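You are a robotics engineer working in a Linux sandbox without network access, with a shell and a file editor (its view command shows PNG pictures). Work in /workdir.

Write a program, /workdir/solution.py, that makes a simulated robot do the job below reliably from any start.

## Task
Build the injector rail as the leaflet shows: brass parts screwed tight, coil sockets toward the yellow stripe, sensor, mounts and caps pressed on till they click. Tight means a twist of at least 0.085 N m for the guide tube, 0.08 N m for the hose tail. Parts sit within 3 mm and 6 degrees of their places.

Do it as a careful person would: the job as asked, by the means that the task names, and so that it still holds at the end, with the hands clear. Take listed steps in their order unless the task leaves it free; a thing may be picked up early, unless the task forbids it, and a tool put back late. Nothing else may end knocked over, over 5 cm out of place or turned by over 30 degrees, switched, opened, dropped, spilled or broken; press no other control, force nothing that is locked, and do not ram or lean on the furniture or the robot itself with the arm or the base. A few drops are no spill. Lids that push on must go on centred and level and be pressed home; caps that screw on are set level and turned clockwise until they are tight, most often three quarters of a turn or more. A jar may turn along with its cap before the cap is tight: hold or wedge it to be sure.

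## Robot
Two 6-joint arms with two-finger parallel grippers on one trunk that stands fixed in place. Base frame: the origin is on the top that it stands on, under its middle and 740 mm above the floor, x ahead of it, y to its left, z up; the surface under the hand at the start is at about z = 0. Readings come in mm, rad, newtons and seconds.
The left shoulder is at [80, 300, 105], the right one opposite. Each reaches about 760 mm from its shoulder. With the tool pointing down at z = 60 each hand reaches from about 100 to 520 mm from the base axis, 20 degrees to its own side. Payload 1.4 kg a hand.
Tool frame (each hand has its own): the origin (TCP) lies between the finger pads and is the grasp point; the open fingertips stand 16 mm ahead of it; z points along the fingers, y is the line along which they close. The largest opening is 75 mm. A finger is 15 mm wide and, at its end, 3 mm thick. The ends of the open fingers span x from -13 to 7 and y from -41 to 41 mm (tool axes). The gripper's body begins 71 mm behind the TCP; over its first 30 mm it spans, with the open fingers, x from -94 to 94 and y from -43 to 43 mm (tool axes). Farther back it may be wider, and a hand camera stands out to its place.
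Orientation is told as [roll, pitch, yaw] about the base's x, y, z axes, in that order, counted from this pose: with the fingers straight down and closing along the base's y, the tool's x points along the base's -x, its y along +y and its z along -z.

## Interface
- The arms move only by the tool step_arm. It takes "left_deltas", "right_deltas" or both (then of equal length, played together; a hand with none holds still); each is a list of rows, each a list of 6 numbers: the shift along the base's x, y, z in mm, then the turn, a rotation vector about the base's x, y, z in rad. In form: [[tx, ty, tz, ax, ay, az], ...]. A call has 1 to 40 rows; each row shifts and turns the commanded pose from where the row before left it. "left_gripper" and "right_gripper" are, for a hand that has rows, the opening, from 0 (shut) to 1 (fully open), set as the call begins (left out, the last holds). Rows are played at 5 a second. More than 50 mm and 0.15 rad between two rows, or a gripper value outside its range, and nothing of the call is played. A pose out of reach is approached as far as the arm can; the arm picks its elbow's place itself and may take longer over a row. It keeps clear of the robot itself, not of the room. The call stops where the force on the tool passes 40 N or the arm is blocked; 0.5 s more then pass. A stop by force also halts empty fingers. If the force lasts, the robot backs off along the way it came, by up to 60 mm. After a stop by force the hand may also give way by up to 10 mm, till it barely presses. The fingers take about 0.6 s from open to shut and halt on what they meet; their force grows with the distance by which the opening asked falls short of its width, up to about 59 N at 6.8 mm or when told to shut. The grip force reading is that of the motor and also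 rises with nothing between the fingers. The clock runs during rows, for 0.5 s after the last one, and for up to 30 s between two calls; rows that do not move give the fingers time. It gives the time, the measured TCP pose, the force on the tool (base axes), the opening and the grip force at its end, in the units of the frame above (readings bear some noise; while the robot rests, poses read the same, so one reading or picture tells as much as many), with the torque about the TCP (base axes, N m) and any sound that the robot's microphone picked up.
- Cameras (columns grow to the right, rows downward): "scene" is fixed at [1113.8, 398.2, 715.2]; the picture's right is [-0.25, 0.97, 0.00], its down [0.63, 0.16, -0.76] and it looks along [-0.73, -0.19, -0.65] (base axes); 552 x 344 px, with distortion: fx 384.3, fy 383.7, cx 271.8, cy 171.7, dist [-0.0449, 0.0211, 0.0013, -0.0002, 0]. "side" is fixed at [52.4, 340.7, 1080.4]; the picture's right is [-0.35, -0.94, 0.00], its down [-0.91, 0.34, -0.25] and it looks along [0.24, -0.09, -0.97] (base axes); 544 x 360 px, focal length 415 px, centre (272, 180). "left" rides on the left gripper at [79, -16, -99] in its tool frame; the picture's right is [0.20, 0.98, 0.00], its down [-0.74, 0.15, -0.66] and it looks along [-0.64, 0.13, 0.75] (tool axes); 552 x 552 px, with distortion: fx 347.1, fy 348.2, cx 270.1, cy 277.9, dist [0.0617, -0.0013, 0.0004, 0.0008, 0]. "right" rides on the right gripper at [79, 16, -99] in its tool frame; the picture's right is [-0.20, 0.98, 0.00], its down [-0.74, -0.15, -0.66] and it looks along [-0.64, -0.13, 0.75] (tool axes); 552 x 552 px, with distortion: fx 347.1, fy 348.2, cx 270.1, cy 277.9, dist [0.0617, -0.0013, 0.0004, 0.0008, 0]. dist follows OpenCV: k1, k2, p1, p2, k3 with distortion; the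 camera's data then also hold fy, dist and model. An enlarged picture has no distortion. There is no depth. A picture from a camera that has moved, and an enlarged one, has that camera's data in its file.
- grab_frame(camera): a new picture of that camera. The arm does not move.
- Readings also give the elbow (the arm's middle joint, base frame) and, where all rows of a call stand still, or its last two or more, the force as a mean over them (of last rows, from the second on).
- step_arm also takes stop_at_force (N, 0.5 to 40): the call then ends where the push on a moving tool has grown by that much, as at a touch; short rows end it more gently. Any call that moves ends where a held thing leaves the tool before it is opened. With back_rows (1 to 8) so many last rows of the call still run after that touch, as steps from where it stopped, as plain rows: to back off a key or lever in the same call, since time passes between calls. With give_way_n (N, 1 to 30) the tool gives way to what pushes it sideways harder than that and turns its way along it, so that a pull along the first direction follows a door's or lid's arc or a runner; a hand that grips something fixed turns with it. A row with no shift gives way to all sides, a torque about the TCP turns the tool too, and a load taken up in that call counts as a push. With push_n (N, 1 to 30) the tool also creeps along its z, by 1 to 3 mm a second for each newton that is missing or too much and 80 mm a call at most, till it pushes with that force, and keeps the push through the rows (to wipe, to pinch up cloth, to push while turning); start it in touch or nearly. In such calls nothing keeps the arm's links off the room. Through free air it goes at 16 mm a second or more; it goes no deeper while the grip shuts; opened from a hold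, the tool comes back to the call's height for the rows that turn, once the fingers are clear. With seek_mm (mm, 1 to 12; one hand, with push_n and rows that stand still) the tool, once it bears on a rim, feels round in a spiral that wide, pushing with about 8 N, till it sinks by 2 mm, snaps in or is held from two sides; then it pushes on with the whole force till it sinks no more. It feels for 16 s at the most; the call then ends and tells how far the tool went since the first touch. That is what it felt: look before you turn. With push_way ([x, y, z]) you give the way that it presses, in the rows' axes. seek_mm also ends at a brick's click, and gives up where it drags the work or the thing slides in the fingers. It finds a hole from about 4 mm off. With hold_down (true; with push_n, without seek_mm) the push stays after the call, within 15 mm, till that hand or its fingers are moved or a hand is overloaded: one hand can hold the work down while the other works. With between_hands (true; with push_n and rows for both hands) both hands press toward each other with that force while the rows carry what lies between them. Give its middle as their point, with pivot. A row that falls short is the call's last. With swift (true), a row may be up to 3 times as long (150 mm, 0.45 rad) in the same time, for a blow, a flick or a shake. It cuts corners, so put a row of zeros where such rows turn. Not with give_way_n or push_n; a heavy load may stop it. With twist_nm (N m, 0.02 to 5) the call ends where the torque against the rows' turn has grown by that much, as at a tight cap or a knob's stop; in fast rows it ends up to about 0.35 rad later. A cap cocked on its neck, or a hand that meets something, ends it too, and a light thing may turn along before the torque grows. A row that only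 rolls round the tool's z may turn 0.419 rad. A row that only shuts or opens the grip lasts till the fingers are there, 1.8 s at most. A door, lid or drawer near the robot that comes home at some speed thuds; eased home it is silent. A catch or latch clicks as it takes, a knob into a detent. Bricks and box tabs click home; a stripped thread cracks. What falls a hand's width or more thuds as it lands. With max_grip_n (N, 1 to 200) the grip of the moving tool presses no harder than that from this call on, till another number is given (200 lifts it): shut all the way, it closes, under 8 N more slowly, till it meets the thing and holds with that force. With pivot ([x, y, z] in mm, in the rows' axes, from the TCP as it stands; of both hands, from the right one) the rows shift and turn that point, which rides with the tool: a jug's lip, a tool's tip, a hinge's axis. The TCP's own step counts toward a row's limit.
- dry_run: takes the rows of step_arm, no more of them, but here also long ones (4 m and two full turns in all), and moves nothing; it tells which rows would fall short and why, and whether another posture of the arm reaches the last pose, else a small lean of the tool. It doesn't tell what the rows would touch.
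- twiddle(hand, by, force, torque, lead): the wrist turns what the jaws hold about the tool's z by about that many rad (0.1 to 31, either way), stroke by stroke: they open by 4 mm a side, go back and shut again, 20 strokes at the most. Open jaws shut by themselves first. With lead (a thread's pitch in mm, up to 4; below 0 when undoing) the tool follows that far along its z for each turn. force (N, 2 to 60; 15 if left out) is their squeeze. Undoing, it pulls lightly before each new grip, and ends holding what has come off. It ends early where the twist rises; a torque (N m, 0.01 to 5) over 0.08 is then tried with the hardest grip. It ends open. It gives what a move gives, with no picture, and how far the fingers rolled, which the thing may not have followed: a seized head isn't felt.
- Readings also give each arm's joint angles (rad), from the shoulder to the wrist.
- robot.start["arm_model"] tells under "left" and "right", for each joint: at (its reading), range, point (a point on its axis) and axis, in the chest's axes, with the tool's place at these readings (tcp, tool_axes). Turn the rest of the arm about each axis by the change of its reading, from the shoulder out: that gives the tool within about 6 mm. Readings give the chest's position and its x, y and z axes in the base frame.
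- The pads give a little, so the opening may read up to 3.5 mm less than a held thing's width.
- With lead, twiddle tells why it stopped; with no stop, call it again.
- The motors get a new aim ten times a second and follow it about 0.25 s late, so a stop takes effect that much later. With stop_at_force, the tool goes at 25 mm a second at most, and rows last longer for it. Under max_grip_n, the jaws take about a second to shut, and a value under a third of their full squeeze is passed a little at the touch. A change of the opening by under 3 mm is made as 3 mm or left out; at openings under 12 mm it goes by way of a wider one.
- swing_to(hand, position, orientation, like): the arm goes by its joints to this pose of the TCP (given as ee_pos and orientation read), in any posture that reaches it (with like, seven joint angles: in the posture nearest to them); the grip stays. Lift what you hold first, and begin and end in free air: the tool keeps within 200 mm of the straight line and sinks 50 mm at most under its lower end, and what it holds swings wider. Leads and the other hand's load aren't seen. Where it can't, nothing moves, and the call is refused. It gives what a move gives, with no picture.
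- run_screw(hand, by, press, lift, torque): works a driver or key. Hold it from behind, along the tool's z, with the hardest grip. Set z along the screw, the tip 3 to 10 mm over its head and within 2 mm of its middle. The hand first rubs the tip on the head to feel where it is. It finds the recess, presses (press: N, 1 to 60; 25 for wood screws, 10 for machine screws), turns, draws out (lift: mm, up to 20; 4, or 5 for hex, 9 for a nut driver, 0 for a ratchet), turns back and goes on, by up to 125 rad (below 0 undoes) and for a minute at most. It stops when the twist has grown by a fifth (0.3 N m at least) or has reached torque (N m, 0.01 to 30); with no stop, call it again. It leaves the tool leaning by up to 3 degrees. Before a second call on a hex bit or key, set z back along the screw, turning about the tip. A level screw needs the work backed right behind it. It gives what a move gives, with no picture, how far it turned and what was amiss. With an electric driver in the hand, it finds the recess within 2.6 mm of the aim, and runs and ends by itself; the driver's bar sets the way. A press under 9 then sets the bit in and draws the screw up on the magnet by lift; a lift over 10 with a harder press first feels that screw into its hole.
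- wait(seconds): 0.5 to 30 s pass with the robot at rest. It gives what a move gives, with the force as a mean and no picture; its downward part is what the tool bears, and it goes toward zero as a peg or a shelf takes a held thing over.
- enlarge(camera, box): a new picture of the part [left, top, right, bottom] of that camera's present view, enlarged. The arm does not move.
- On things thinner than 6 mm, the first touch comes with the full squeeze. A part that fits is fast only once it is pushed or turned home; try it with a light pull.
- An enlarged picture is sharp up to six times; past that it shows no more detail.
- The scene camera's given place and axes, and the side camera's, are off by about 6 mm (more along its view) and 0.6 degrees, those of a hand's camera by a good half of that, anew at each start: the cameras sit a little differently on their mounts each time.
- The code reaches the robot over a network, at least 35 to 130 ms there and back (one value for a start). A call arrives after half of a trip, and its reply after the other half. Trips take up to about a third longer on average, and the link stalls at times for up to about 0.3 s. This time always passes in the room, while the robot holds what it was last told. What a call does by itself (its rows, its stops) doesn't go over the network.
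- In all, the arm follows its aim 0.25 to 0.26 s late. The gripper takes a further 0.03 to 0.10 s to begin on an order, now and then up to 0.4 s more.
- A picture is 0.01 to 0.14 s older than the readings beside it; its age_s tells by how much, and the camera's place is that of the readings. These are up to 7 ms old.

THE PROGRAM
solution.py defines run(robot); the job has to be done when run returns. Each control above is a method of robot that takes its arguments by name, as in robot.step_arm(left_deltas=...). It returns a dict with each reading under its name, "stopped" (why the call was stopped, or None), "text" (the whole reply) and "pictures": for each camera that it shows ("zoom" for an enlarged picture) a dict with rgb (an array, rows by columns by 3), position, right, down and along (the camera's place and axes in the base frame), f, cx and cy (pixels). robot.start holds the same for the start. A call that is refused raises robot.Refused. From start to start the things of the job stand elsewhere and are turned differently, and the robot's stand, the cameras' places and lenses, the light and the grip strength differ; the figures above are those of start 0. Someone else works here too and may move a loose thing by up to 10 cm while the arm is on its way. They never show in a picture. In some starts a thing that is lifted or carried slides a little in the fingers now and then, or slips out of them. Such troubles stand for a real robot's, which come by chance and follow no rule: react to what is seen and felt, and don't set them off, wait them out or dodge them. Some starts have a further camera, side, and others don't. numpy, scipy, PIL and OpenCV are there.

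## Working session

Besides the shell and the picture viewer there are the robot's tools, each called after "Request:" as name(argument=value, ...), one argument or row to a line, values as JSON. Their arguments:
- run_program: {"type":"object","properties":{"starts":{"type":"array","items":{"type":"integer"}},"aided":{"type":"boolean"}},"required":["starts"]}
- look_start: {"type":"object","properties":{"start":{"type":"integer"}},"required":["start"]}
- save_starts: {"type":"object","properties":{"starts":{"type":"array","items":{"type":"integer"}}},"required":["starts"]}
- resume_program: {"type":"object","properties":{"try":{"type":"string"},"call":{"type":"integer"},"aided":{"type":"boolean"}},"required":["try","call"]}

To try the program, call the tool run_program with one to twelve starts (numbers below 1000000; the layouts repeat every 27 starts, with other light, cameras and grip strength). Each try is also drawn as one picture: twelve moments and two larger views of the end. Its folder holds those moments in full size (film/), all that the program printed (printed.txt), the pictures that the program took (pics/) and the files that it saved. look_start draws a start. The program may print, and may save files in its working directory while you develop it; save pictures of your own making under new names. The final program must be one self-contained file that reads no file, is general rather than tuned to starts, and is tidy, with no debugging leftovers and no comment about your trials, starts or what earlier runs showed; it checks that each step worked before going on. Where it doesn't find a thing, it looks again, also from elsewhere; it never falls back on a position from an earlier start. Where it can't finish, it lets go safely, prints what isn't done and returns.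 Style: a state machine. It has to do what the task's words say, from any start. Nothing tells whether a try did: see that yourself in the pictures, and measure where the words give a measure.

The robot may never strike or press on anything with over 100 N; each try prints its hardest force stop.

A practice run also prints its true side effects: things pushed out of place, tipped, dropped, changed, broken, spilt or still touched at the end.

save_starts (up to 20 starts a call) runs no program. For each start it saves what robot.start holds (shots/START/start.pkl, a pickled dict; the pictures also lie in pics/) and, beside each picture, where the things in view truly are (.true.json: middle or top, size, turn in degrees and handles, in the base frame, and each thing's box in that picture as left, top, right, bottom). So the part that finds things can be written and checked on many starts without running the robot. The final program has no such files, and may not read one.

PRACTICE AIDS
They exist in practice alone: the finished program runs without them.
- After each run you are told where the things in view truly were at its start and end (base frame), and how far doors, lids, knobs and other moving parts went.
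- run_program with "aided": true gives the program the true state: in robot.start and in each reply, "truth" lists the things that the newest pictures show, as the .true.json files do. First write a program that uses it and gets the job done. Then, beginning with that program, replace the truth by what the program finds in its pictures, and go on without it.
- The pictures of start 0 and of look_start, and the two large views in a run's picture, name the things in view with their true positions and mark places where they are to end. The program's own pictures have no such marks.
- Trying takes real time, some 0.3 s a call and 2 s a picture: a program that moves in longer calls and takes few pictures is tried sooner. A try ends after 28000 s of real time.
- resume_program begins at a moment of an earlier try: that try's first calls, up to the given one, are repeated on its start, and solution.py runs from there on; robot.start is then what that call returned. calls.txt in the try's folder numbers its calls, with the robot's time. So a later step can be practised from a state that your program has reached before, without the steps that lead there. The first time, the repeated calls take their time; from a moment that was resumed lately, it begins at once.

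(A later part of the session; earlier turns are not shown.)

```bash
cd /workdir && cat src/c_vision.py src/d_calib.py
```

```text
# ------------------------------------------------------------------ pictures

# For each paint: weights on the logarithms of red, green and blue (against the table's colour),
# and the values between which a pixel comes to count as that paint.
TINTS = {
    "blue": ((-1, 0, 1), 0.1, 0.7),
    "yellow": ((0.7, 0.3, -1), 0.15, 0.9),
    "brass": ((0.7, 0.3, -1), 0.15, 0.8),
    "green": ((-0.65, 1, -0.35), 0.08, 0.5),
    "orange": ((1, -0.6, -0.4), 0.2, 0.8),
    "red": ((1, -0.6, -0.4), 0.08, 0.6),
    "black": ((-1 / 3, -1 / 3, -1 / 3), 0.05, 1.0),
}


def tint(paint, logs):
    weights, low, high = TINTS[paint]
    return np.clip((logs @ np.float32(weights) - low) / (high - low), 0, 1)


HUES = {"red": (-15, 14), "orange": (12, 37), "brass": (37, 75), "green": (110, 165), "blue": (-165, -120)}


def shades(logs):
    """For each paint, how surely each pixel shows it and no other."""
    a, b = logs @ np.float32([1, -0.5, -0.5]), logs @ np.float32([0, 0.866, -0.866])
    hue, strength = np.arctan2(b, a) / np.float32(DEG), np.clip((np.hypot(a, b) - 0.1) / 0.25, 0, 1)
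    result = {paint: strength * np.clip(np.minimum(hue - low, high - hue) / 6 + 0.5, 0, 1)
              for paint, (low, high) in HUES.items()}
    result["black"] = np.clip(1 - 2 * strength, 0, 1) * np.clip((-logs.mean(-1) - 0.15) / 0.55, 0, 1)
    return result


def table_colour(pictures):
    """The most common colour in a camera's pictures."""
    pixels = np.concatenate([cv2.blur(p["rgb"], (5, 5))[4:270:8, 4::8].reshape(-1, 3) for p in pictures])
    pixels = pixels[(pixels.min(1) > 50) & (pixels.max(1) < 235)].astype(float)
    chroma = np.log(pixels[:, [0, 2]] / pixels[:, [1]])
    centre = np.median(chroma, axis=0)
    for radius in (0.08, 0.05, 0.04, 0.04):
        distance = np.linalg.norm(chroma - centre, axis=1)
        near = distance <= max(radius, np.percentile(distance, 10))
        centre = chroma[near].mean(0)
    return np.median(pixels[near, 1]) * np.exp([centre[0], 0, centre[1]])


class View:
    """A hand camera's picture without distortion, with the joint readings that go with it."""

    def __init__(self, picture, hand, q, width, table):
        self.hand, self.q, self.width = hand, q, width
        self.f, self.centre = float(picture["f"]), np.array([picture["cx"], picture["cy"]], float) - 0.5
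        rgb = np.float32(picture["rgb"]) * np.float32(128 / table)
        self.size = rgb.shape[1::-1]
        self.inside = np.ones(rgb.shape[:2], bool)
        if picture.get("dist") is not None:
            plain = np.array([[self.f, 0, self.centre[0]], [0, self.f, self.centre[1]], [0, 0, 1]])
            lens = plain.copy()
            lens[1, 1] = picture.get("fy", self.f)
            u, v = cv2.initUndistortRectifyMap(lens, np.array(picture["dist"], float), None, plain,
                                               self.size, cv2.CV_32FC1)
            rgb = np.maximum(cv2.remap(rgb, u, v, cv2.INTER_CUBIC, borderMode=cv2.BORDER_REPLICATE), 0)
            self.inside = (u > 0) & (v > 0) & (u < self.size[0] - 1) & (v < self.size[1] - 1)
        self.rgb = cv2.GaussianBlur(rgb, (0, 0), 0.7)
        self.valid = self.open = self.inside
        self.logs = np.log((self.rgb + 10) / 138)

    def pixels(self, points):
        return points[..., :2] / np.maximum(points[..., 2:], 1.0) * self.f + self.centre

    def rays(self, uv):
        xy = (np.asarray(uv, float) - self.centre) / self.f
        rays = np.concatenate([xy, np.ones_like(xy[..., :1])], axis=-1)
        return rays / np.linalg.norm(rays, axis=-1, keepdims=True)

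    def sees(self, uv, mask=None):
        u, v = np.rint(np.clip(uv, -5, 5000)).astype(int).T
        ok = (u >= 0) & (v >= 0) & (u < self.size[0]) & (v < self.size[1])
        return (ok & (self.valid if mask is None else mask)[v * ok, u * ok]).T

    def cover(self, solids, T, grow=0):
        """The pixels that convex solids cover; T is their pose in the camera's frame."""
        mask = np.zeros(self.inside.shape, np.uint8)
        for corners in solids:
            points = apply(T, corners)
            front, back = points[points[:, 2] >= 10], points[points[:, 2] < 10]
            if len(front) and len(back):
                share = (front[:, None, 2:] - 10) / (front[:, None, 2:] - back[None, :, 2:])
                front = np.concatenate([front, (front[:, None] + share * (back - front[:, None])).reshape(-1, 3)])
            if len(front):
                cv2.fillConvexPoly(mask, cv2.convexHull(np.int32(self.pixels(front) * 8)), 1, shift=3)
        if grow:
            mask = cv2.dilate(mask, cv2.getStructuringElement(cv2.MORPH_ELLIPSE, (2 * grow + 1,) * 2))
        return mask > 0

    def hide_hand(self, mount, margin):
        self.valid = self.inside & ~self.cover(hand_solids(self.width), inv(mount), round(margin * self.f / 140))


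def sample(image, uv):
    uv = np.float32(uv)
    return cv2.remap(image, uv[..., 0], uv[..., 1], cv2.INTER_LINEAR, borderMode=cv2.BORDER_REPLICATE)


def first_paint(scene, rays):
    """The distance and paint of what each ray meets first; scene lists (model, pose in the camera)."""
    distance, paint = np.full(len(rays), np.inf), np.full(len(rays), "table", "U8")
    for model, T in scene:
        t, solid = model.hit(inv(T)[:3, 3], rays @ T[:3, :3])
        paint = np.where(t < distance, model.paints[solid], paint)
        distance = np.minimum(t, distance)
    return distance, paint


class Outline:
    """The part of a model's outline that a view shows, with the paint on either side of it."""

    def __init__(self, view, model, T, others=()):
        points, tangents, outward, solid, length = model.outline(inv(T)[:3, 3])
        place = apply(T, points)
        uv = view.pixels(place)
        along = view.pixels(apply(T, points + 0.1 * tangents)) - uv
        scale = np.linalg.norm(along, axis=1) + 1e-9
        normals = along[:, ::-1] * [1, -1] / scale[:, None]
        normals *= np.sign(((view.pixels(apply(T, points + 0.1 * outward)) - uv) * normals).sum(1))[:, None]
        own = model.paints[solid]
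        keep = np.flatnonzero((place[:, 2] > 25) & view.sees(uv) & (own != "unsure"))
        scene, depth = [(model, T), *others], np.linalg.norm(place[keep], axis=1)
        probe = normals[keep] * max(1.0, 0.4 * view.f / max(25.0, norm(T[:3, 3])))
        front, _ = first_paint(scene, place[keep] / depth[:, None])
        _, inner = first_paint(scene, view.rays(uv[keep] - probe))
        _, outer = first_paint(scene, view.rays(uv[keep] + probe))
        good = (front > depth - 0.6) & (inner == own[keep]) & (outer != inner) & (outer != "unsure")
        keep = keep[good]
        self.view, self.points, self.normals = view, points[keep], normals[keep]
        self.inner, self.outer = inner[good], outer[good]
        self.weight = np.minimum(1.0, length[keep] * scale[keep] * 10 / 3)

    def search(self, T, reach):
        """Looks for the edge across each point. Gives where it is, and how distinct (0 for none)."""
        view, n = self.view, len(self.points)
        uv = view.pixels(apply(T, self.points))
        if not n:
            return uv, np.zeros(0)
        steps = np.arange(-math.ceil(reach) - 4, math.ceil(reach) + 4.1, 0.5)
        lines = uv[:, None] + self.normals[:, None] * steps[:, None]
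        rgb = sample(view.rgb, lines)
        logs = np.log((rgb + 10) / 138)
        signal = np.zeros(logs.shape[:2], np.float32)
        tinted = np.zeros(n, bool)
        for paint in TINTS:
            sign = (self.inner == paint) * 1.0 - (self.outer == paint)
            if paint == "black":
                sign[tinted] = 0
            if sign.any():
                signal += sign[:, None] * tint(paint, logs)
                tinted |= sign != 0
        fall = (signal[:, 5:-11] + signal[:, 2:-14] - signal[:, 11:-5] - signal[:, 14:-2]) / 2
        plain = np.linalg.norm((logs[:, 5:-11] - logs[:, 11:-5]) @ CONTRAST, axis=2)
        fall = np.where(tinted[:, None], fall, np.minimum(plain, 0.6))
        seen = view.sees(lines)
        fall *= seen[:, 2:-14] & seen[:, 14:-2]
        best = (fall * np.exp(-0.5 * (steps[8:-8] / (1.2 * reach)) ** 2)).argmax(1)
        rows = np.arange(n)
        across = rgb[rows, best + 4] - rgb[rows, best + 12]
        chroma = np.isin(self.inner, CHROMATIC) | np.isin(self.outer, CHROMATIC)
        across -= 0.8 * across.mean(1, keepdims=True) * chroma[:, None]
        slope = np.maximum(np.einsum("nsk,nk->ns", rgb[:, :-2] - rgb[:, 2:], across), 0) ** 2
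        slope *= np.abs(steps[1:-1] - steps[best + 8, None]) <= 2
        offset = (slope * steps[1:-1]).sum(1) / (slope.sum(1) + 1e-9)
        strength = np.clip(fall[rows, best] * 4 - 0.4, 0, 1) * (slope.sum(1) > 0)
        return uv + self.normals * offset[:, None], strength


CHROMATIC = [paint for paint in TINTS if paint != "black"]
CONTRAST = np.float32([[0.5, 2, 1], [0.5, -2, 1], [0.5, 0, -2]])


class Fit:
    """Fits a model's outline to a view, from an expected pose in the camera and its covariance.

    pose: the fitted pose; step: from the expected pose to it; information: what the edges tell of it;
    support: the share of the outline that was found; length: how much outline there was to find.
    """

    def __init__(self, view, model, expected, covariance, reach, others=(), first=None):
        prior = np.zeros((7, 7))
        prior[:6, :6], prior[6, 6] = np.linalg.inv(covariance), 1 / 0.25 ** 2
        self.pose, self.support, self.length = expected if first is None else first, 0.0, 0.0
        x, data = np.append(gap(expected, self.pose), 0), np.zeros((7, 7))
        fine = max(2.0, 0.5 * view.f / norm(expected[:3, 3]))
        reaches = [reach * 0.62 ** k for k in range(12) if reach * 0.62 ** k > fine] + [fine, fine]
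        for reach in reaches:
            outline = Outline(view, model, self.pose, others)
            found, strength = outline.search(self.pose, reach)
            if np.count_nonzero(strength) < 5:
                self.support = 0.0
                break
            noise, points, normals = max(0.7, reach / 3), outline.points, outline.normals
            for _ in range(3):
                place = apply(self.pose, points)
                miss = ((found - view.pixels(place)) * normals).sum(1) - x[6]
                g = np.column_stack([normals, -(normals * place[:, :2]).sum(1) / place[:, 2]])
                g = (g * view.f / place[:, 2:]) @ self.pose[:3, :3]
                J = np.column_stack([g, np.cross(points, g), np.ones(len(g))])
                weight = outline.weight * strength / (noise ** 2 + 2 * miss ** 2)
                data = J.T @ (J * weight[:, None])
                d = np.linalg.solve(data + prior, J.T @ (weight * miss) - prior @ x)
                self.pose = self.pose @ small(d[:6])
                x = np.append(gap(expected, self.pose), x[6] + d[6])
            self.length = outline.weight.sum()
            self.support = (outline.weight * strength / (1 + (2 * miss / fine) ** 4)).sum() / self.length
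            self.outline, self.found, self.miss, self.strength = outline, found, miss, strength
        self.step, self.surprise = x[:6], math.sqrt(x[:6] @ prior[:6, :6] @ x[:6])
        self.information = data[:6, :6] - np.outer(data[:6, 6], data[6, :6]) / (data[6, 6] + prior[6, 6])
        self.covariance = covariance


def absorb(P, J, fit):
    """A Kalman step for a state with covariance P, on which the fitted pose depends by J."""
    S, H, C = fit.covariance, fit.information, P @ J.T
    P = P - C @ H @ np.linalg.solve(np.eye(6) + S @ H, C.T)
    return C @ np.linalg.solve(S, fit.step), (P + P.T) / 2


# --------------------------------------------------------------- calibration

CAMERA_NOISE = spread(0.7, 0.3)


def stated_mount(reading, hand):
    picture = reading["pictures"][hand]
    u, _, v = np.linalg.svd(np.array([picture["right"], picture["down"], picture["along"]], float).T)
    return inv(read_pose(reading, hand)) @ pose(u @ v, picture["position"])


def gravity_load(q, hand):
    """How the arm's weight bears on each joint, as lever arms in units of 100 mm."""
    joints, T = skeleton(q, hand)
    weight, out = apply(T, (-44, 0, -100)), np.array([math.cos(q[0]), math.sin(q[0]), 0])
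    yaw_axis = rz(q[0]) @ ry(q[1] + q[2] + q[3])[:, 0]
    levers = [(weight - joint) @ out for joint in joints[:3]]
    return np.array([0, *levers, np.cross(weight - joints[3], UP) @ yaw_axis, 0]) / 100


class Calibration:
    """A Kalman filter for each arm's errors and for the rail's place. It gives poses in the rail's frame."""

    # Joint offsets, camera mount, sag of the joints under the arm's weight, shift and lean of the arm's base.
    PER_ARM = np.concatenate([np.array([1.5, 1.5, 1.5, 2.5, 2.5, 3.0]) * DEG, [2.5] * 3, [0.4 * DEG] * 3,
                              np.array([0.15, 0.15, 0.4, 0.4]) * DEG, [4.0, 4.0, 3.0], [0.5 * DEG] * 2])

    def __init__(self, start):
        self.stated = {hand: stated_mount(start, hand) for hand in HANDS}
        self.sigma = np.concatenate([self.PER_ARM, self.PER_ARM, [20, 20, 6 * DEG]])
        self.reset((0, 0, 0))

    def reset(self, rail):
        self.x, self.P = np.concatenate([np.zeros(len(self.sigma) - 3), rail]), np.diag(self.sigma ** 2)

    def span(self, hand):
        first = HANDS.index(hand) * len(self.PER_ARM)
        return slice(first, first + len(self.PER_ARM))

    def joint_error(self, hand, q, x=None):
        own = (self.x if x is None else x)[self.span(hand)]
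        return own[:6] + np.concatenate([[0], own[12:16], [0]]) * gravity_load(q, hand)

    def stand(self, x=None):
        """The robot's base frame."""
        return inv(flat(*(self.x if x is None else x)[-3:]))

    def base(self, hand, x=None):
        """The frame in which an arm's kinematics hold."""
        own = (self.x if x is None else x)[self.span(hand)]
        return self.stand(x) @ shift(*arm_base(hand)) @ small([*own[16:21], 0]) @ shift(*-arm_base(hand))

    def tool(self, hand, q, x=None):
        return self.base(hand, x) @ forward(q + self.joint_error(hand, q, x), hand)

    def mount(self, hand, x=None):
        return self.stated[hand] @ small((self.x if x is None else x)[self.span(hand)][6:12])

    def camera(self, view, x=None):
        return self.tool(view.hand, view.q, x) @ self.mount(view.hand, x)

    def expect(self, view):
        """The pose at which a view should show the rail, its derivative by the state, and its covariance."""
        T, n = inv(self.camera(view)), len(self.x)
        J = np.zeros((6, n))
        for i in [*range(n)[self.span(view.hand)], n - 3, n - 2, n - 1]:
            J[:, i] = gap(T, inv(self.camera(view, self.x + 1e-5 * np.eye(n)[i]))) / 1e-5
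        A = adjoint(inv(T))
        return T, J, J @ self.P @ J.T + A @ CAMERA_NOISE @ A.T

    def absorb(self, J, fit):
        step, self.P = absorb(self.P, J, fit)
        self.x = self.x + step


def rail_pattern(draw):
    """What the rail's blue and yellow should look like; draw(x0, x1, half length, z) gives a mask."""
    stripe, plate = draw(-48, -35.5, 85, 12), draw(-49, 49, 149, 10)
    metal = np.maximum(draw(-9, 30, 120, 36), draw(-9, 30, 120, 14))
    blue = np.clip(plate - metal - stripe, 0, 1)
    return blue - 0.5 * (draw(-62, 62, 165, 10) - blue), 3 * stripe - 0.5 * draw(-62, 30, 110, 12)


def rail_colours(view):
    return [np.clip(3 * tint(paint, view.logs) - 1.4, -0.4, 1) * view.valid for paint in ("blue", "yellow")]


def to_level(camera, rays, z):
    """Where rays of a camera meet a level plane; rays that don't point down end far away."""
    rays = rays @ camera[:3, :3].T
    return camera[:3, 3] + rays * (camera[2, 3] - z) / np.maximum(-rays[..., 2:], 0.02)


def rail_guesses(views, calibration):
    """Places (x, y, yaw) where a yellow stripe of the right size lies on blue, the likeliest first."""
    guesses = []
    rim = [(x, y, 12) for x in (-30, 42) for y in range(-80, 81, 20)] + [(x, y, 12) for x in (-25, 25) for y in (-140, 140)]
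    for view in views:
        camera = calibration.camera(view)
        yellow = np.uint8((tint("yellow", view.logs) > 0.6) & view.valid)
        for contour in cv2.findContours(yellow, cv2.RETR_EXTERNAL, cv2.CHAIN_APPROX_NONE)[0]:
            points = to_level(camera, view.rays(contour[:, 0]), 12)
            centre, (length, width), degrees = cv2.minAreaRect(np.float32(points[:, :2]))
            if not (135 < max(length, width) < 205 and min(length, width) < 45):
                continue
            for yaw in (degrees + 90 * (length > width) + np.array([0, 180])) * DEG:
                place = flat(*centre, yaw) @ shift(41.6)
                uv = view.pixels(apply(inv(camera) @ place, rim))
                blue = np.mean(tint("blue", sample(view.logs, uv[None])[0]) * view.sees(uv))
                guesses.append((blue - abs(max(length, width) - 170) / 200, (*place[:2, 3], wrap(yaw))))
    return [place for score, place in sorted(guesses, reverse=True) if score > 0.1]


def align_rail(view, T, reach):
    """Turns the camera so that the rail's colours, expected at T, match the picture's."""
    size, pad = (view.size[0] // 4, view.size[1] // 4), math.ceil(reach / 4)
    images = [cv2.resize(np.float32(c), size, interpolation=cv2.INTER_AREA) for c in rail_colours(view)]
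    best = (-np.inf, T)
    for roll in np.arange(-3, 4) * min(2.2 * DEG, reach / view.f / 4):
        rolled = pose(rz(roll)) @ T

        def draw(x0, x1, length, z):
            mask = np.zeros((size[1] + 2 * pad, size[0] + 2 * pad), np.float32)
            points = apply(rolled, [(x, y, z) for x in (x0, x1) for y in np.linspace(-length, length, 12)])
            points = points[points[:, 2] > 20]
            if len(points) > 2:
                uv = (view.pixels(points) - 1.5) / 4 + pad
                cv2.fillConvexPoly(mask, cv2.convexHull(np.int32(uv * 8)), 1, shift=3)
            return mask
        score = sum(cv2.matchTemplate(p, image, cv2.TM_CCORR) for p, image in zip(rail_pattern(draw), images))
        _, top, _, (u, v) = cv2.minMaxLoc(score)
        if top > best[0]:
            best = (top, pose(turn(np.array([v - pad, pad - u, 0]) * 4 / view.f)) @ rolled)
    return best[1]


def pixel_doubt(view, T, covariance, points):
    """The largest standard deviation, in pixels, of some points of a model at T."""
    place = apply(T, points)
    shown = (place[:, 2] > 25) & view.sees(view.pixels(place))
    doubt = 0.0
    for p, there in zip(np.array(points, float)[shown], place[shown]):
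        J = T[:3, :3] @ np.column_stack([np.eye(3), np.cross(np.eye(3), p).T])
        J = (J[:2] - np.outer(there[:2] / there[2], J[2])) * view.f / there[2]
        doubt = max(doubt, math.sqrt(np.linalg.eigvalsh(J @ covariance @ J.T)[-1]))
    return doubt


RAIL_MARKS = [(x, y, 20) for x in (-42, 10, 45) for y in (-140, -70, 0, 70, 140)]


def sight_rail(view, calibration, others=()):
    """Fits the rail in a view and learns from it. others lists (model, pose in the camera)."""
    T, J, S = calibration.expect(view)
    doubt, scale = pixel_doubt(view, T, S, RAIL_MARKS), view.f / max(norm(T[:3, 3]), 120)
    rough = doubt > 3.5 * scale
    if rail_marks_shown(view, calibration) < (8 if rough else 3):
        return None
    first = align_rail(view, T, min(3 * doubt, 70)) if rough else T
    fit = Fit(view, RAIL, T, S, 10 * scale if rough else 2.5 * doubt + 2, others, first)
    if fit.support < 0.45 or fit.surprise > 6 or fit.length < 60:
        return None
    calibration.absorb(J, fit)
    return fit


def rail_marks_shown(view, calibration):
    place = apply(inv(calibration.camera(view)), RAIL_MARKS)
    return int((view.sees(view.pixels(place)) & (place[:, 2] > 25)).sum())


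def find_rail(views, calibration):
    """Finds the rail in the views and calibrates on it."""
    calibration.reset((0, 0, 0))
    for guess in rail_guesses(views, calibration)[:8]:
        calibration.reset(guess)
        ordered = sorted(views, key=lambda view: -rail_marks_shown(view, calibration))
        fits = [sight_rail(view, calibration) for view in ordered]
        if sum(fit is not None and fit.support > 0.6 for fit in fits) >= 3:
            return True
    calibration.reset((0, 0, 0))
    return False
```

```bash
cd /workdir && cat src/d_find.py src/e_room.py src/f_arm.py
```

```text
# ------------------------------------------------------------- finding parts

class Plan:
    """A map of the bench, drawn from views: where each paint shows, and small sharp shapes."""

    PAINTS = ("brass", "blue", "green", "orange", "black")
    CELL, HALF = 2.0, 540.0

    def __init__(self, views):
        cell = self.CELL
        size = (round(2 * self.HALF / cell),) * 2
        sums, self.seen = np.zeros((len(self.PAINTS) + 2, *size), np.float32), np.zeros(size, np.float32)
        for view in views:
            to_camera = inv(view.camera) @ shift(-self.HALF, -self.HALF, 11)
            lens = np.array([[view.f, 0, view.centre[0]], [0, view.f, view.centre[1]], [0, 0, 1]])
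            H = lens @ (to_camera[:3, [0, 1, 3]] * [cell, cell, 1])

            def laid_flat(image):
                return cv2.warpPerspective(np.float32(image), H, size, flags=cv2.INTER_LINEAR | cv2.WARP_INVERSE_MAP,
                                           borderMode=cv2.BORDER_REPLICATE)
            uv = np.stack(np.meshgrid(*(np.linspace(0, n - 1, 24) for n in view.size)), -1)
            steep = cv2.resize(np.maximum(-(view.rays(uv) @ view.camera[2, :3]), 0), view.size)
            ahead = np.add.outer(H[2, 1] * np.arange(size[1]), H[2, 0] * np.arange(size[0])) + H[2, 2] > 0
            weight = np.pad(np.where(view.open & (steep > 0.4), steep ** 4, 0)[1:-1, 1:-1], 1)
            weight = laid_flat(weight) * ahead
            blur = max(0.4, 0.4 * cell * view.f / view.camera[2, 3])
            logs = laid_flat(cv2.GaussianBlur(view.logs, (0, 0), blur))
            paper = np.clip(logs @ np.float32([7.1, -6.9, 0.1]), -0.2, 0.6)
            logs -= cv2.resize(cv2.medianBlur(np.uint8(np.clip(logs[::4, ::4].mean(2) * 80 + 160, 0, 255)), 13)
                               / 80 - 2, size)[..., None].astype(np.float32)
            dx, dy = (cv2.Sobel(logs @ CONTRAST, -1, *d) / 8 for d in ((1, 0), (0, 1)))
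            inner = cv2.erode(np.uint8(weight > 0), np.ones((5, 5)))
            xx, xy, yy = (cv2.GaussianBlur(p.sum(2) * inner, (0, 0), 5 / cell) for p in (dx * dx, dx * dy, dy * dy))
            sharp = np.sqrt(np.maximum((xx + yy) / 2 - np.hypot((xx - yy) / 2, xy), 0))
            sums += np.array([*map(shades(logs).get, self.PAINTS), sharp, paper]) * weight
            self.seen += weight
        self.maps = dict(zip((*self.PAINTS, "steel", "paper"), sums / (self.seen + 0.01)))

    def read(self, image, points):
        return sample(np.float32(image), (np.asarray(points)[..., :2] + self.HALF) / self.CELL)

    def peaks(self, paint, floor):
        """Places where a paint is thickest, best first."""
        image = self.maps[paint]
        if paint != "steel":
            image = cv2.GaussianBlur(image, (0, 0), (8 if paint in ("brass", "orange") else 5) / self.CELL)
        top = cv2.dilate(image, np.ones((2 * round(11 / self.CELL) + 1,) * 2))
        rows, columns = np.nonzero((image >= top) & (image > floor))
        return [np.array([columns[i], rows[i]]) * self.CELL - self.HALF for i in np.argsort(-image[rows, columns])]

    def best_place(self, image, points, judge, xs, ys, yaws):
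        """The place of a pattern of points on a map that a judge of the values there likes best."""
        centres, best = np.array(list(itertools.product(xs, ys)), float), (-np.inf, None)
        for yaw in np.array(yaws) * DEG:
            score = judge(self.read(image, centres[:, None] + np.array(points) @ rz(yaw)[:2, :2].T))
            if score.max() > best[0]:
                best = (score.max(), flat(*centres[score.argmax()], yaw))
        return best

    def leaflet(self):
        """The place of the middle of the leaflet's lower edge; its x points away from the reader."""
        pairs = [((d, y), (-d, y)) for y in range(-200, 201, 20) for d in (8, 18)]
        pairs += [((d, s * 200), (d, s * 240)) for s in (1, -1) for d in range(10, 50, 6)]
        score, place = self.best_place(self.maps["paper"], np.reshape(pairs, (-1, 2)),
                                       lambda v: np.minimum(v[:, ::2] - v[:, 1::2], 0.4).mean(1),
                                       range(120, 380, 4), range(-160, 161, 8), range(-30, 31, 2))
        return place if score > 0.1 else None


class Part:
    """A loose part. place: a frame on the ground under its middle; score: how well the pictures matched."""

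    def __init__(self, kind, stance, place, score=1.0):
        self.kind, self.stance, self.place, self.score = kind, stance, place, score
        self.pose = place @ kind.stances[stance]
        self.centre = apply(self.pose, (0, 0, kind.length / 2))


def edge_field(logs):
    """Edges as vectors of twice their angle, so that it doesn't matter which side is the brighter."""
    dx, dy = (cv2.Sobel(logs @ CONTRAST, -1, *d) / 8 for d in ((1, 0), (0, 1)))
    a, b = (dx * dx - dy * dy).sum(2), 2 * (dx * dy).sum(2)
    size = np.hypot(a, b) + 1e-9
    return [c * np.minimum(np.sqrt(size) / 0.07, 1) / size for c in (a, b)]


class Patch:
    """The piece of a view around a point of the table, at one pixel a millimetre."""

    HALF = 36

    def __init__(self, view, point, reach):
        self.view, self.point, self.reach = view, np.array(point, float), round(reach)
        self.to_camera = inv(view.camera)
        place = apply(self.to_camera, self.point + 10 * UP)
        self.uv, self.scale = view.pixels(place), view.f / max(place[2], 20)
        steps = np.arange(-self.HALF - self.reach, self.HALF + self.reach + 1) * self.scale
        uv = self.uv + np.stack(np.meshgrid(steps, steps), -1)
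        shown = np.float32(view.sees(uv, view.open))
        logs = sample(cv2.blur(view.logs, (round(self.scale) | 1,) * 2), uv)
        if shown.any():
            logs -= np.median(logs.mean(2)[shown > 0])
        self.shades = {paint: shade * shown for paint, shade in shades(logs).items()}
        self.edges = [e * shown for e in edge_field(logs)]

    def spots(self, T, points):
        return (self.view.pixels(apply(T, points)) - self.uv) / self.scale + self.HALF

    def colour_score(self, model, T):
        labels = np.full((2 * self.HALF + 1,) * 2, 255, np.uint8)
        for k in np.argsort(-np.linalg.norm(apply(T, model.centres), axis=1)):
            cv2.fillConvexPoly(labels, cv2.convexHull(np.int32(self.spots(T, model.corners[k]) * 8)), int(k), shift=3)
        around = cv2.dilate(np.uint8(labels < 255), np.ones((9, 9))) * (labels == 255)
        score, area = 0.0, 0.0
        for paint in self.shades.keys() & set(model.paints):
            own = np.float32(np.isin(labels, np.flatnonzero(model.paints == paint)))
            pattern = own - around * min(1.0, 2 * own.sum() / (around.sum() + 1))
            score = score + cv2.matchTemplate(self.shades[paint], np.float32(pattern), cv2.TM_CCORR)
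            area += own.sum()
        return score / (area + 1)

    def edge_score(self, model, T):
        outline = Outline(self.view, model, T)
        u, v = np.clip(np.rint(self.spots(T, outline.points)), 0, 2 * self.HALF).astype(int).T
        x, y = outline.normals.T
        score = 0.0
        for field, part in zip(self.edges, (x * x - y * y, 2 * x * y)):
            pattern = np.zeros((2 * self.HALF + 1,) * 2, np.float32)
            np.add.at(pattern, (v, u), part * outline.weight)
            score = score + cv2.matchTemplate(field, pattern, cv2.TM_CCORR)
        return score / (outline.weight.sum() + 3)

    def match(self, kind, stance, yaws=None):
        """The part of that kind and stance that matches best near the point."""
        if yaws is None:
            yaws = np.arange(0, 360, 15) * DEG if stance == "lying" or kind is COIL else [0.0]
        poses = [self.to_camera @ pose(rz(yaw), self.point) @ kind.stances[stance] for yaw in yaws]
        colours = [self.colour_score(kind.model, T) for T in poses]
        top = max(colour.max() for colour in colours)
        weights, best = (0.25, 0.85) if kind is PLUNGER else (0.6, 0.45), (-1.0, pose(p=self.point))
        for yaw, T, colour in zip(yaws, poses, colours):
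            if kind is PLUNGER or colour.max() > max(0.1, top - 0.15):
                _, score, _, at = cv2.minMaxLoc(weights[0] * colour + weights[1] * self.edge_score(kind.model, T))
                if score > best[0]:
                    ray = self.view.rays(self.uv + (np.array(at) - self.reach) * self.scale)
                    best = (score, pose(rz(yaw), to_level(self.view.camera, ray, self.point[2] + 10) - 10 * UP))
        return Part(kind, stance, best[1], best[0])


def views_of(views, point):
    """The views that show the table around a point, the clearest first."""
    ring = np.array([(14, 0, 5), (-14, 0, 5), (0, 14, 5), (0, -14, 5), (0, 0, 25)]) + point
    ranked = []
    for view in views:
        place = apply(inv(view.camera), ring)
        shown = (view.sees(view.pixels(place), view.open) & (place[:, 2] > 30)).mean()
        steep = view.camera[2, 3] / norm(place[0])
        if shown > 0.5 and steep > 0.4:
            ranked.append((shown ** 2 * min(steep, 0.8) / norm(place[0]), view))
    return [view for _, view in sorted(ranked, key=lambda pair: -pair[0])]


def identify(views, point, paint):
    """The part that best explains a spot of some paint."""
    views, found = views_of(views, point)[:3], []
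    patch = views and Patch(views[0], point, 20 if paint == "orange" else 12)
    for kind in KINDS:
        for stance in kind.stances if kind.paint == paint and views else ():
            first = patch.match(kind, stance)
            yaws = heading(first.place) + np.array([-8, 0, 8] if stance == "lying" else [0]) * DEG
            scores = [first.score]
            if first.score > 0.2:
                scores += [Patch(view, first.place[:3, 3], 6).match(kind, stance, yaws).score for view in views[1:]]
            first.score = np.mean(scores) - (0.0 if stance == next(iter(kind.stances)) else 0.1)
            found.append(first)
    return max(found, key=lambda part: part.score, default=None)


def refine(view, part, others=()):
    """Fits a part's outline where it rests. Its score is then the share of the outline found."""
    stance = part.kind.stances[part.stance]
    A = adjoint(inv(stance))
    fit = Fit(view, part.kind.model, inv(view.camera) @ part.pose, A @ spread((3, 3, 1.3), (0.6, 0.6, 8)) @ A.T,
              2.5 * view.f / norm(part.centre - view.camera[:3, 3]), others)
    place = view.camera @ fit.pose @ inv(stance)
    return Part(part.kind, part.stance, pose(rz(heading(place)), place[:3, 3]), fit.support)


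# ----------------------------------------------------------------- obstacles

def block(T, x, y, z, radius=0.0):
    """An obstacle: a box in the frame T, grown sideways by a radius."""
    low, high = np.array([x, y, z], float).T
    return inv(T @ pose(p=(low + high) / 2)), (high - low) / 2, radius


def pillar(x, y, radius, top, bottom=0.0):
    return block(np.eye(4), (x, x), (y, y), (bottom, top), radius)


def blocks_of(model, T):
    """Obstacles that stand for a model's solids."""
    blocks = []
    for corners, centre, half in zip(model.corners, model.centres, (np.ptp(c, axis=0) / 2 for c in model.corners)):
        if half[2] > 0.5:
            radius = half[:2].max() if len(corners) > 8 else 0.0
            half = half * [0, 0, 1] if radius else half
            blocks.append(block(T, *zip(centre - half, centre + half), radius))
    return blocks


def distances(blocks, points):
    """Each point's distance from the nearest of some obstacles."""
    if not blocks:
        return np.full(len(points), np.inf)
    T, half, radius = (np.array(column) for column in zip(*blocks))
    d = np.abs(points @ T[:, :3, :3].transpose(0, 2, 1) + T[:, None, :3, 3]) - half[:, None]
    side = (np.hypot(np.maximum(d[..., 0], 0), np.maximum(d[..., 1], 0))
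            + np.minimum(np.maximum(d[..., 0], d[..., 1]), 0) - radius[:, None])
    outside = np.hypot(np.maximum(side, 0), np.maximum(d[..., 2], 0))
    return (outside + np.minimum(np.maximum(side, d[..., 2]), 0)).min(0)


def finger_balls():
    sections = [(16, -4.8, 2.5, 2), (9, -11, 3.4, 3), (2, -17.5, 4.3, 3), (-5, -24, 5.1, 4), (-12, -30, 6, 4),
                (-22, -39, 10, 4), (-32, -48, 14, 4), (-43, -66, 18, 5), (-49, -88, 21, 6), (-64, -93, 22, 6)]
    return np.array([(x, y, z, 0) for z, back, thick, n in sections
                     for x in np.linspace(back, 4.8, n) for y in (0, thick)])


FINGER_BALLS = finger_balls()
PALM_BALLS = np.array([(x, y, -68, 12) for x in np.linspace(-82, -6, 4) for y in np.linspace(-37, 37, 4)]
                      + [(-44, 0, z, 32) for z in (-100, -135, -166)] + [(-80, 0, -92, 18)]
                      + [(x, 0, -102, 8) for x in (0, 20, 40, 60)])


def tool_balls(hand, width):
    """Balls (x, y, z, radius) that stand for the hand, in the tool frame."""
    finger = FINGER_BALLS + [0, width / 2, 0, 0]
    return np.concatenate([finger, finger * [1, -1, 1, 1], PALM_BALLS, [(81, -16 * SIDE[hand], -101, 19)]])


def link_balls(q, hand):
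    """Balls that stand for the arm between the shoulder and the hand."""
    shoulder, elbow, pitch, yaw = (np.array(p) for p in skeleton(q, hand)[0])
    motor = yaw - 55 * rz(q[0]) @ ry(q[1] + q[2] + q[3])[:, 0]
    centres = [*np.linspace(shoulder, elbow, 6)[1:], *np.linspace(elbow, pitch, 6)[1:], motor]
    return np.column_stack([centres, [40] * 5 + [45] * 4 + [40, 36]])


def load_balls(kind, held):
    """Balls that stand for a part at a pose in the tool frame."""
    model = kind.model
    radii = [max(np.ptp(corners, axis=0)) / 2 for corners in model.corners]
    return np.column_stack([apply(held, model.centres), radii])


class Space:
    """What one arm, with a given opening and load, has to keep clear of."""

    def __init__(self, arm, blocks, width, load=()):
        self.hand, self.base, self.blocks = arm.hand, arm.base, blocks
        self.balls = np.concatenate([tool_balls(arm.hand, width), np.reshape(load, (-1, 4))])
        self.centres = np.array([inv(T)[:3, 3] for T, _, _ in blocks])
        self.radii = np.array([norm(half) + radius for _, half, radius in blocks])

    def near(self, point, reach):
        close = np.linalg.norm(self.centres - point, axis=1) < self.radii + reach
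        return [self.blocks[i] for i in np.flatnonzero(close)]

    def room(self, q, tips_on_table=False):
        """The least clearance in this posture, up to 40 mm."""
        T, links = self.base @ forward(q, self.hand), link_balls(q, self.hand)
        links[:, :3] = apply(self.base, links[:, :3])
        points, radii = apply(T, self.balls[:, :3]), self.balls[:, 3]
        above = points[:, 2] - radii
        if tips_on_table:
            above = above[self.balls[:, 2] < -20]
        coarse = radii > 0
        own = np.linalg.norm(points[coarse, None] - links[:5, :3], axis=2) - radii[coarse, None] - links[:5, 3]
        hand = distances(self.near(apply(T, (-15, 0, -70)), 175), points) - radii
        arm = distances(self.near(links[7, :3], 260), links[3:, :3]) - links[3:, 3]
        return min(40.0, above.min(), hand.min(), arm.min(), own.min() + 10)

    def route_is_clear(self, route, margin):
        """Whether a route keeps the margin; near its ends it needs no more than they have."""
        ends = [(forward(q, self.hand), self.room(q) - 1.5) for q in (route[0], route[-1])]
        for a, b in zip(route, route[1:]):
            n = math.ceil(np.abs((b - a) * [500, 500, 450, 260, 190, 110]).sum() / 14) + 1
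            for share in sorted(np.linspace(0, 1, n + 1), key=lambda s: abs(s - 0.5)):
                q = a + (b - a) * share
                tcp = forward(q, self.hand)[:3, 3]
                if self.room(q) < min(margin, *(room + 0.25 * norm(tcp - T[:3, 3]) for T, room in ends)):
                    return False
        return True

    def raised(self, q, height):
        """A posture like q with the hand that much higher, tilted outward where the wrist needs it."""
        T = forward(q, self.hand)
        for tilt in np.arange(0, 50, 7) * DEG:
            for back in (0, 0.6):
                R = rz(q[0]) @ ry(-tilt) @ rz(-q[0]) @ T[:3, :3]
                up = inverse(pose(R, T[:3, 3] + rz(q[0]) @ [-back * height, 0, height]), self.hand)
                if joint_room(up) > 0.04:
                    return up
        return q

    def route(self, start, goal, margin=16.0):
        """Postures that lead from start to goal, as low as the things between them allow."""
        def vias():
            yield []
            low = [forward(q, self.hand)[2, 3] for q in (start, goal)]
            for level in (65, 90, 115, 140, 170, 210):
                ends = [self.raised(q, max(0.0, level - z)) for q, z in zip((start, goal), low)]
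                yield ends
                yield [ends[0], self.raised((ends[0] + ends[1]) / 2, 45), ends[1]]
            ends = [self.raised(q, max(0.0, 130 - z)) for q, z in zip((start, goal), low)]
            for high in ((-0.3, 1.65, 1.45), (-0.6, 1.8, 1.45)):
                folded = [np.array([q[0], *high, 0, q[5]]) for q in (start, goal)]
                yield [ends[0], *folded, ends[1]]
                yield folded
        for via in vias():
            if self.route_is_clear([start, *via, goal], margin):
                return [start, *via, goal]
        return self.route(start, goal, margin / 2) if margin > 6 else None


# ---------------------------------------------------------------------- arms

FULL_WIDTH = 75.0
STILL = [0.0] * 6


class Trouble(Exception):
    """A step did not work out."""


class Arm:
    """Moves one arm. Poses and postures are true ones, as far as the calibration knows them."""

    def __init__(self, robot, hand, calibration):
        self.robot, self.hand, self.calibration = robot, hand, calibration
        self.reading = robot.start
        self.command = read_pose(self.reading, hand)
        self.table, self.calibrated, self.parked = None, False, False

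    @property
    def read_q(self):
        q = inverse(read_pose(self.reading, self.hand), self.hand)
        if joint_room(q) > -0.1:
            return q
        j, s = self.reading[self.hand + "_joint angles"], SIDE[self.hand]
        return np.array([-s * j[0], j[1], j[3], j[4], s * (j[5] - math.pi / 2), s * j[6]])

    @property
    def q(self):
        return self.read_q + self.calibration.joint_error(self.hand, self.read_q)

    @property
    def base(self):
        return self.calibration.base(self.hand)

    @property
    def shoulder(self):
        return apply(self.base, arm_base(self.hand))

    @property
    def pose(self):
        return self.base @ forward(self.q, self.hand)

    @property
    def width(self):
        return self.reading[self.hand + "_gripper_width"]

    def to_read(self, q):
        return q - self.calibration.joint_error(self.hand, q)

    def room_at(self, q):
        return -1.0 if q is None else min(joint_room(self.to_read(q)), joint_room(q) + 0.03)

    def solve(self, T, margin=0.05):
        q = inverse(inv(self.base) @ T, self.hand)
        return q if self.room_at(q) > margin else None

    def aim(self, q):
        return forward(np.clip(self.to_read(q), JOINT_LOW + 0.012, JOINT_HIGH - 0.012), self.hand)

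    def note(self, reading, freely=False, trust=0.25):
        """Takes in a reply. After a free move the command is still known, else it is the measured pose."""
        self.reading = reading
        measured = read_pose(reading, self.hand)
        freely = freely and not reading.get("stopped") and "out of reach" not in reading["text"]
        self.command = self.command @ small(trust * gap(self.command, measured)) if freely else measured
        return reading

    def send(self, rows, width=None, **options):
        if width is not None:
            options[self.hand + "_gripper"] = float(np.clip(width / FULL_WIDTH, 0, 1))
        return self.robot.step_arm(**{self.hand + "_deltas": [[float(x) for x in row] for row in rows]}, **options)

    def play(self, aims, width=None, trust=0.25, **options):
        """Plays poses, given as the readings would have them."""
        for first in range(0, len(aims), 40):
            rows = []
            for T in aims[first:first + 40]:
                rows.append([*(T[:3, 3] - self.command[:3, 3]), *turn_vector(T[:3, :3] @ self.command[:3, :3].T)])
                self.command = T
            if self.note(self.send(rows, width, **options), "push_n" not in options, trust).get("stopped"):
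                break
        return self.reading

    def follow(self, route, width=None, speed=1.0):
        """Goes through some postures, gently at the start and at the end."""
        route = [self.q, *route[1:]]
        dense = [a + (b - a) * s for a, b in zip(route, route[1:]) for s in np.linspace(0, 1, 30)]
        aims = [self.aim(q) for q in dense]
        steps = [gap(A, B) for A, B in zip(aims, aims[1:])]
        rows = np.cumsum([0] + [max(norm(d[:3]) / 36, norm(d[3:]) / 0.115) / speed + 1e-6 for d in steps])
        n = math.ceil(rows[-1]) + 1
        pace = np.cumsum([min(1.0, (i + 1) / 2, (n - i) / 2) for i in range(n)])
        at = pace / pace[-1] * rows[-1]
        postures = np.column_stack([np.interp(at, rows, column) for column in np.transpose(dense)])
        aims = [self.aim(q) for q in postures]
        return self.play(aims + aims[-1:], width)

    def line(self, T, step):
        q = inverse(inv(self.base) @ T, self.hand)
        if q is None:
            raise Trouble("a pose is out of reach")
        d = gap(self.command, self.aim(q))
        n = max(1, math.ceil(max(norm(d[:3]) / step, norm(d[3:]) / (0.008 * step))))
        return [self.command @ small(d * (i + 1) / n) for i in range(n)]

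    def slide(self, T, step=12.0, width=None, **options):
        return self.play(self.line(T, step), width, **options)

    def settle(self, T, tolerance, point=(0, 0, 12), tries=6):
        """Corrects until a point of the tool is that near to its place; along the tool twice that will do."""
        for attempt in range(tries + 1):
            miss = (apply(self.pose, point) - apply(T, point)) @ T[:3, :3]
            if norm(miss * [1, 1, 0.5]) < tolerance * (1 + 0.08 * attempt) or attempt == tries:
                return norm(miss)
            self.command = self.command @ small(0.3 * gap(self.command, read_pose(self.reading, self.hand)))
            self.slide(T, 6)

    def grip(self, width, rows=2, **options):
        return self.play([self.command] * rows, width, 0.0, **options)

    def picture(self, box=None):
        if box is None:
            return self.robot.grab_frame(camera=self.hand)["pictures"][self.hand]
        return self.robot.enlarge(camera=self.hand, box=box)["pictures"]["zoom"]
```

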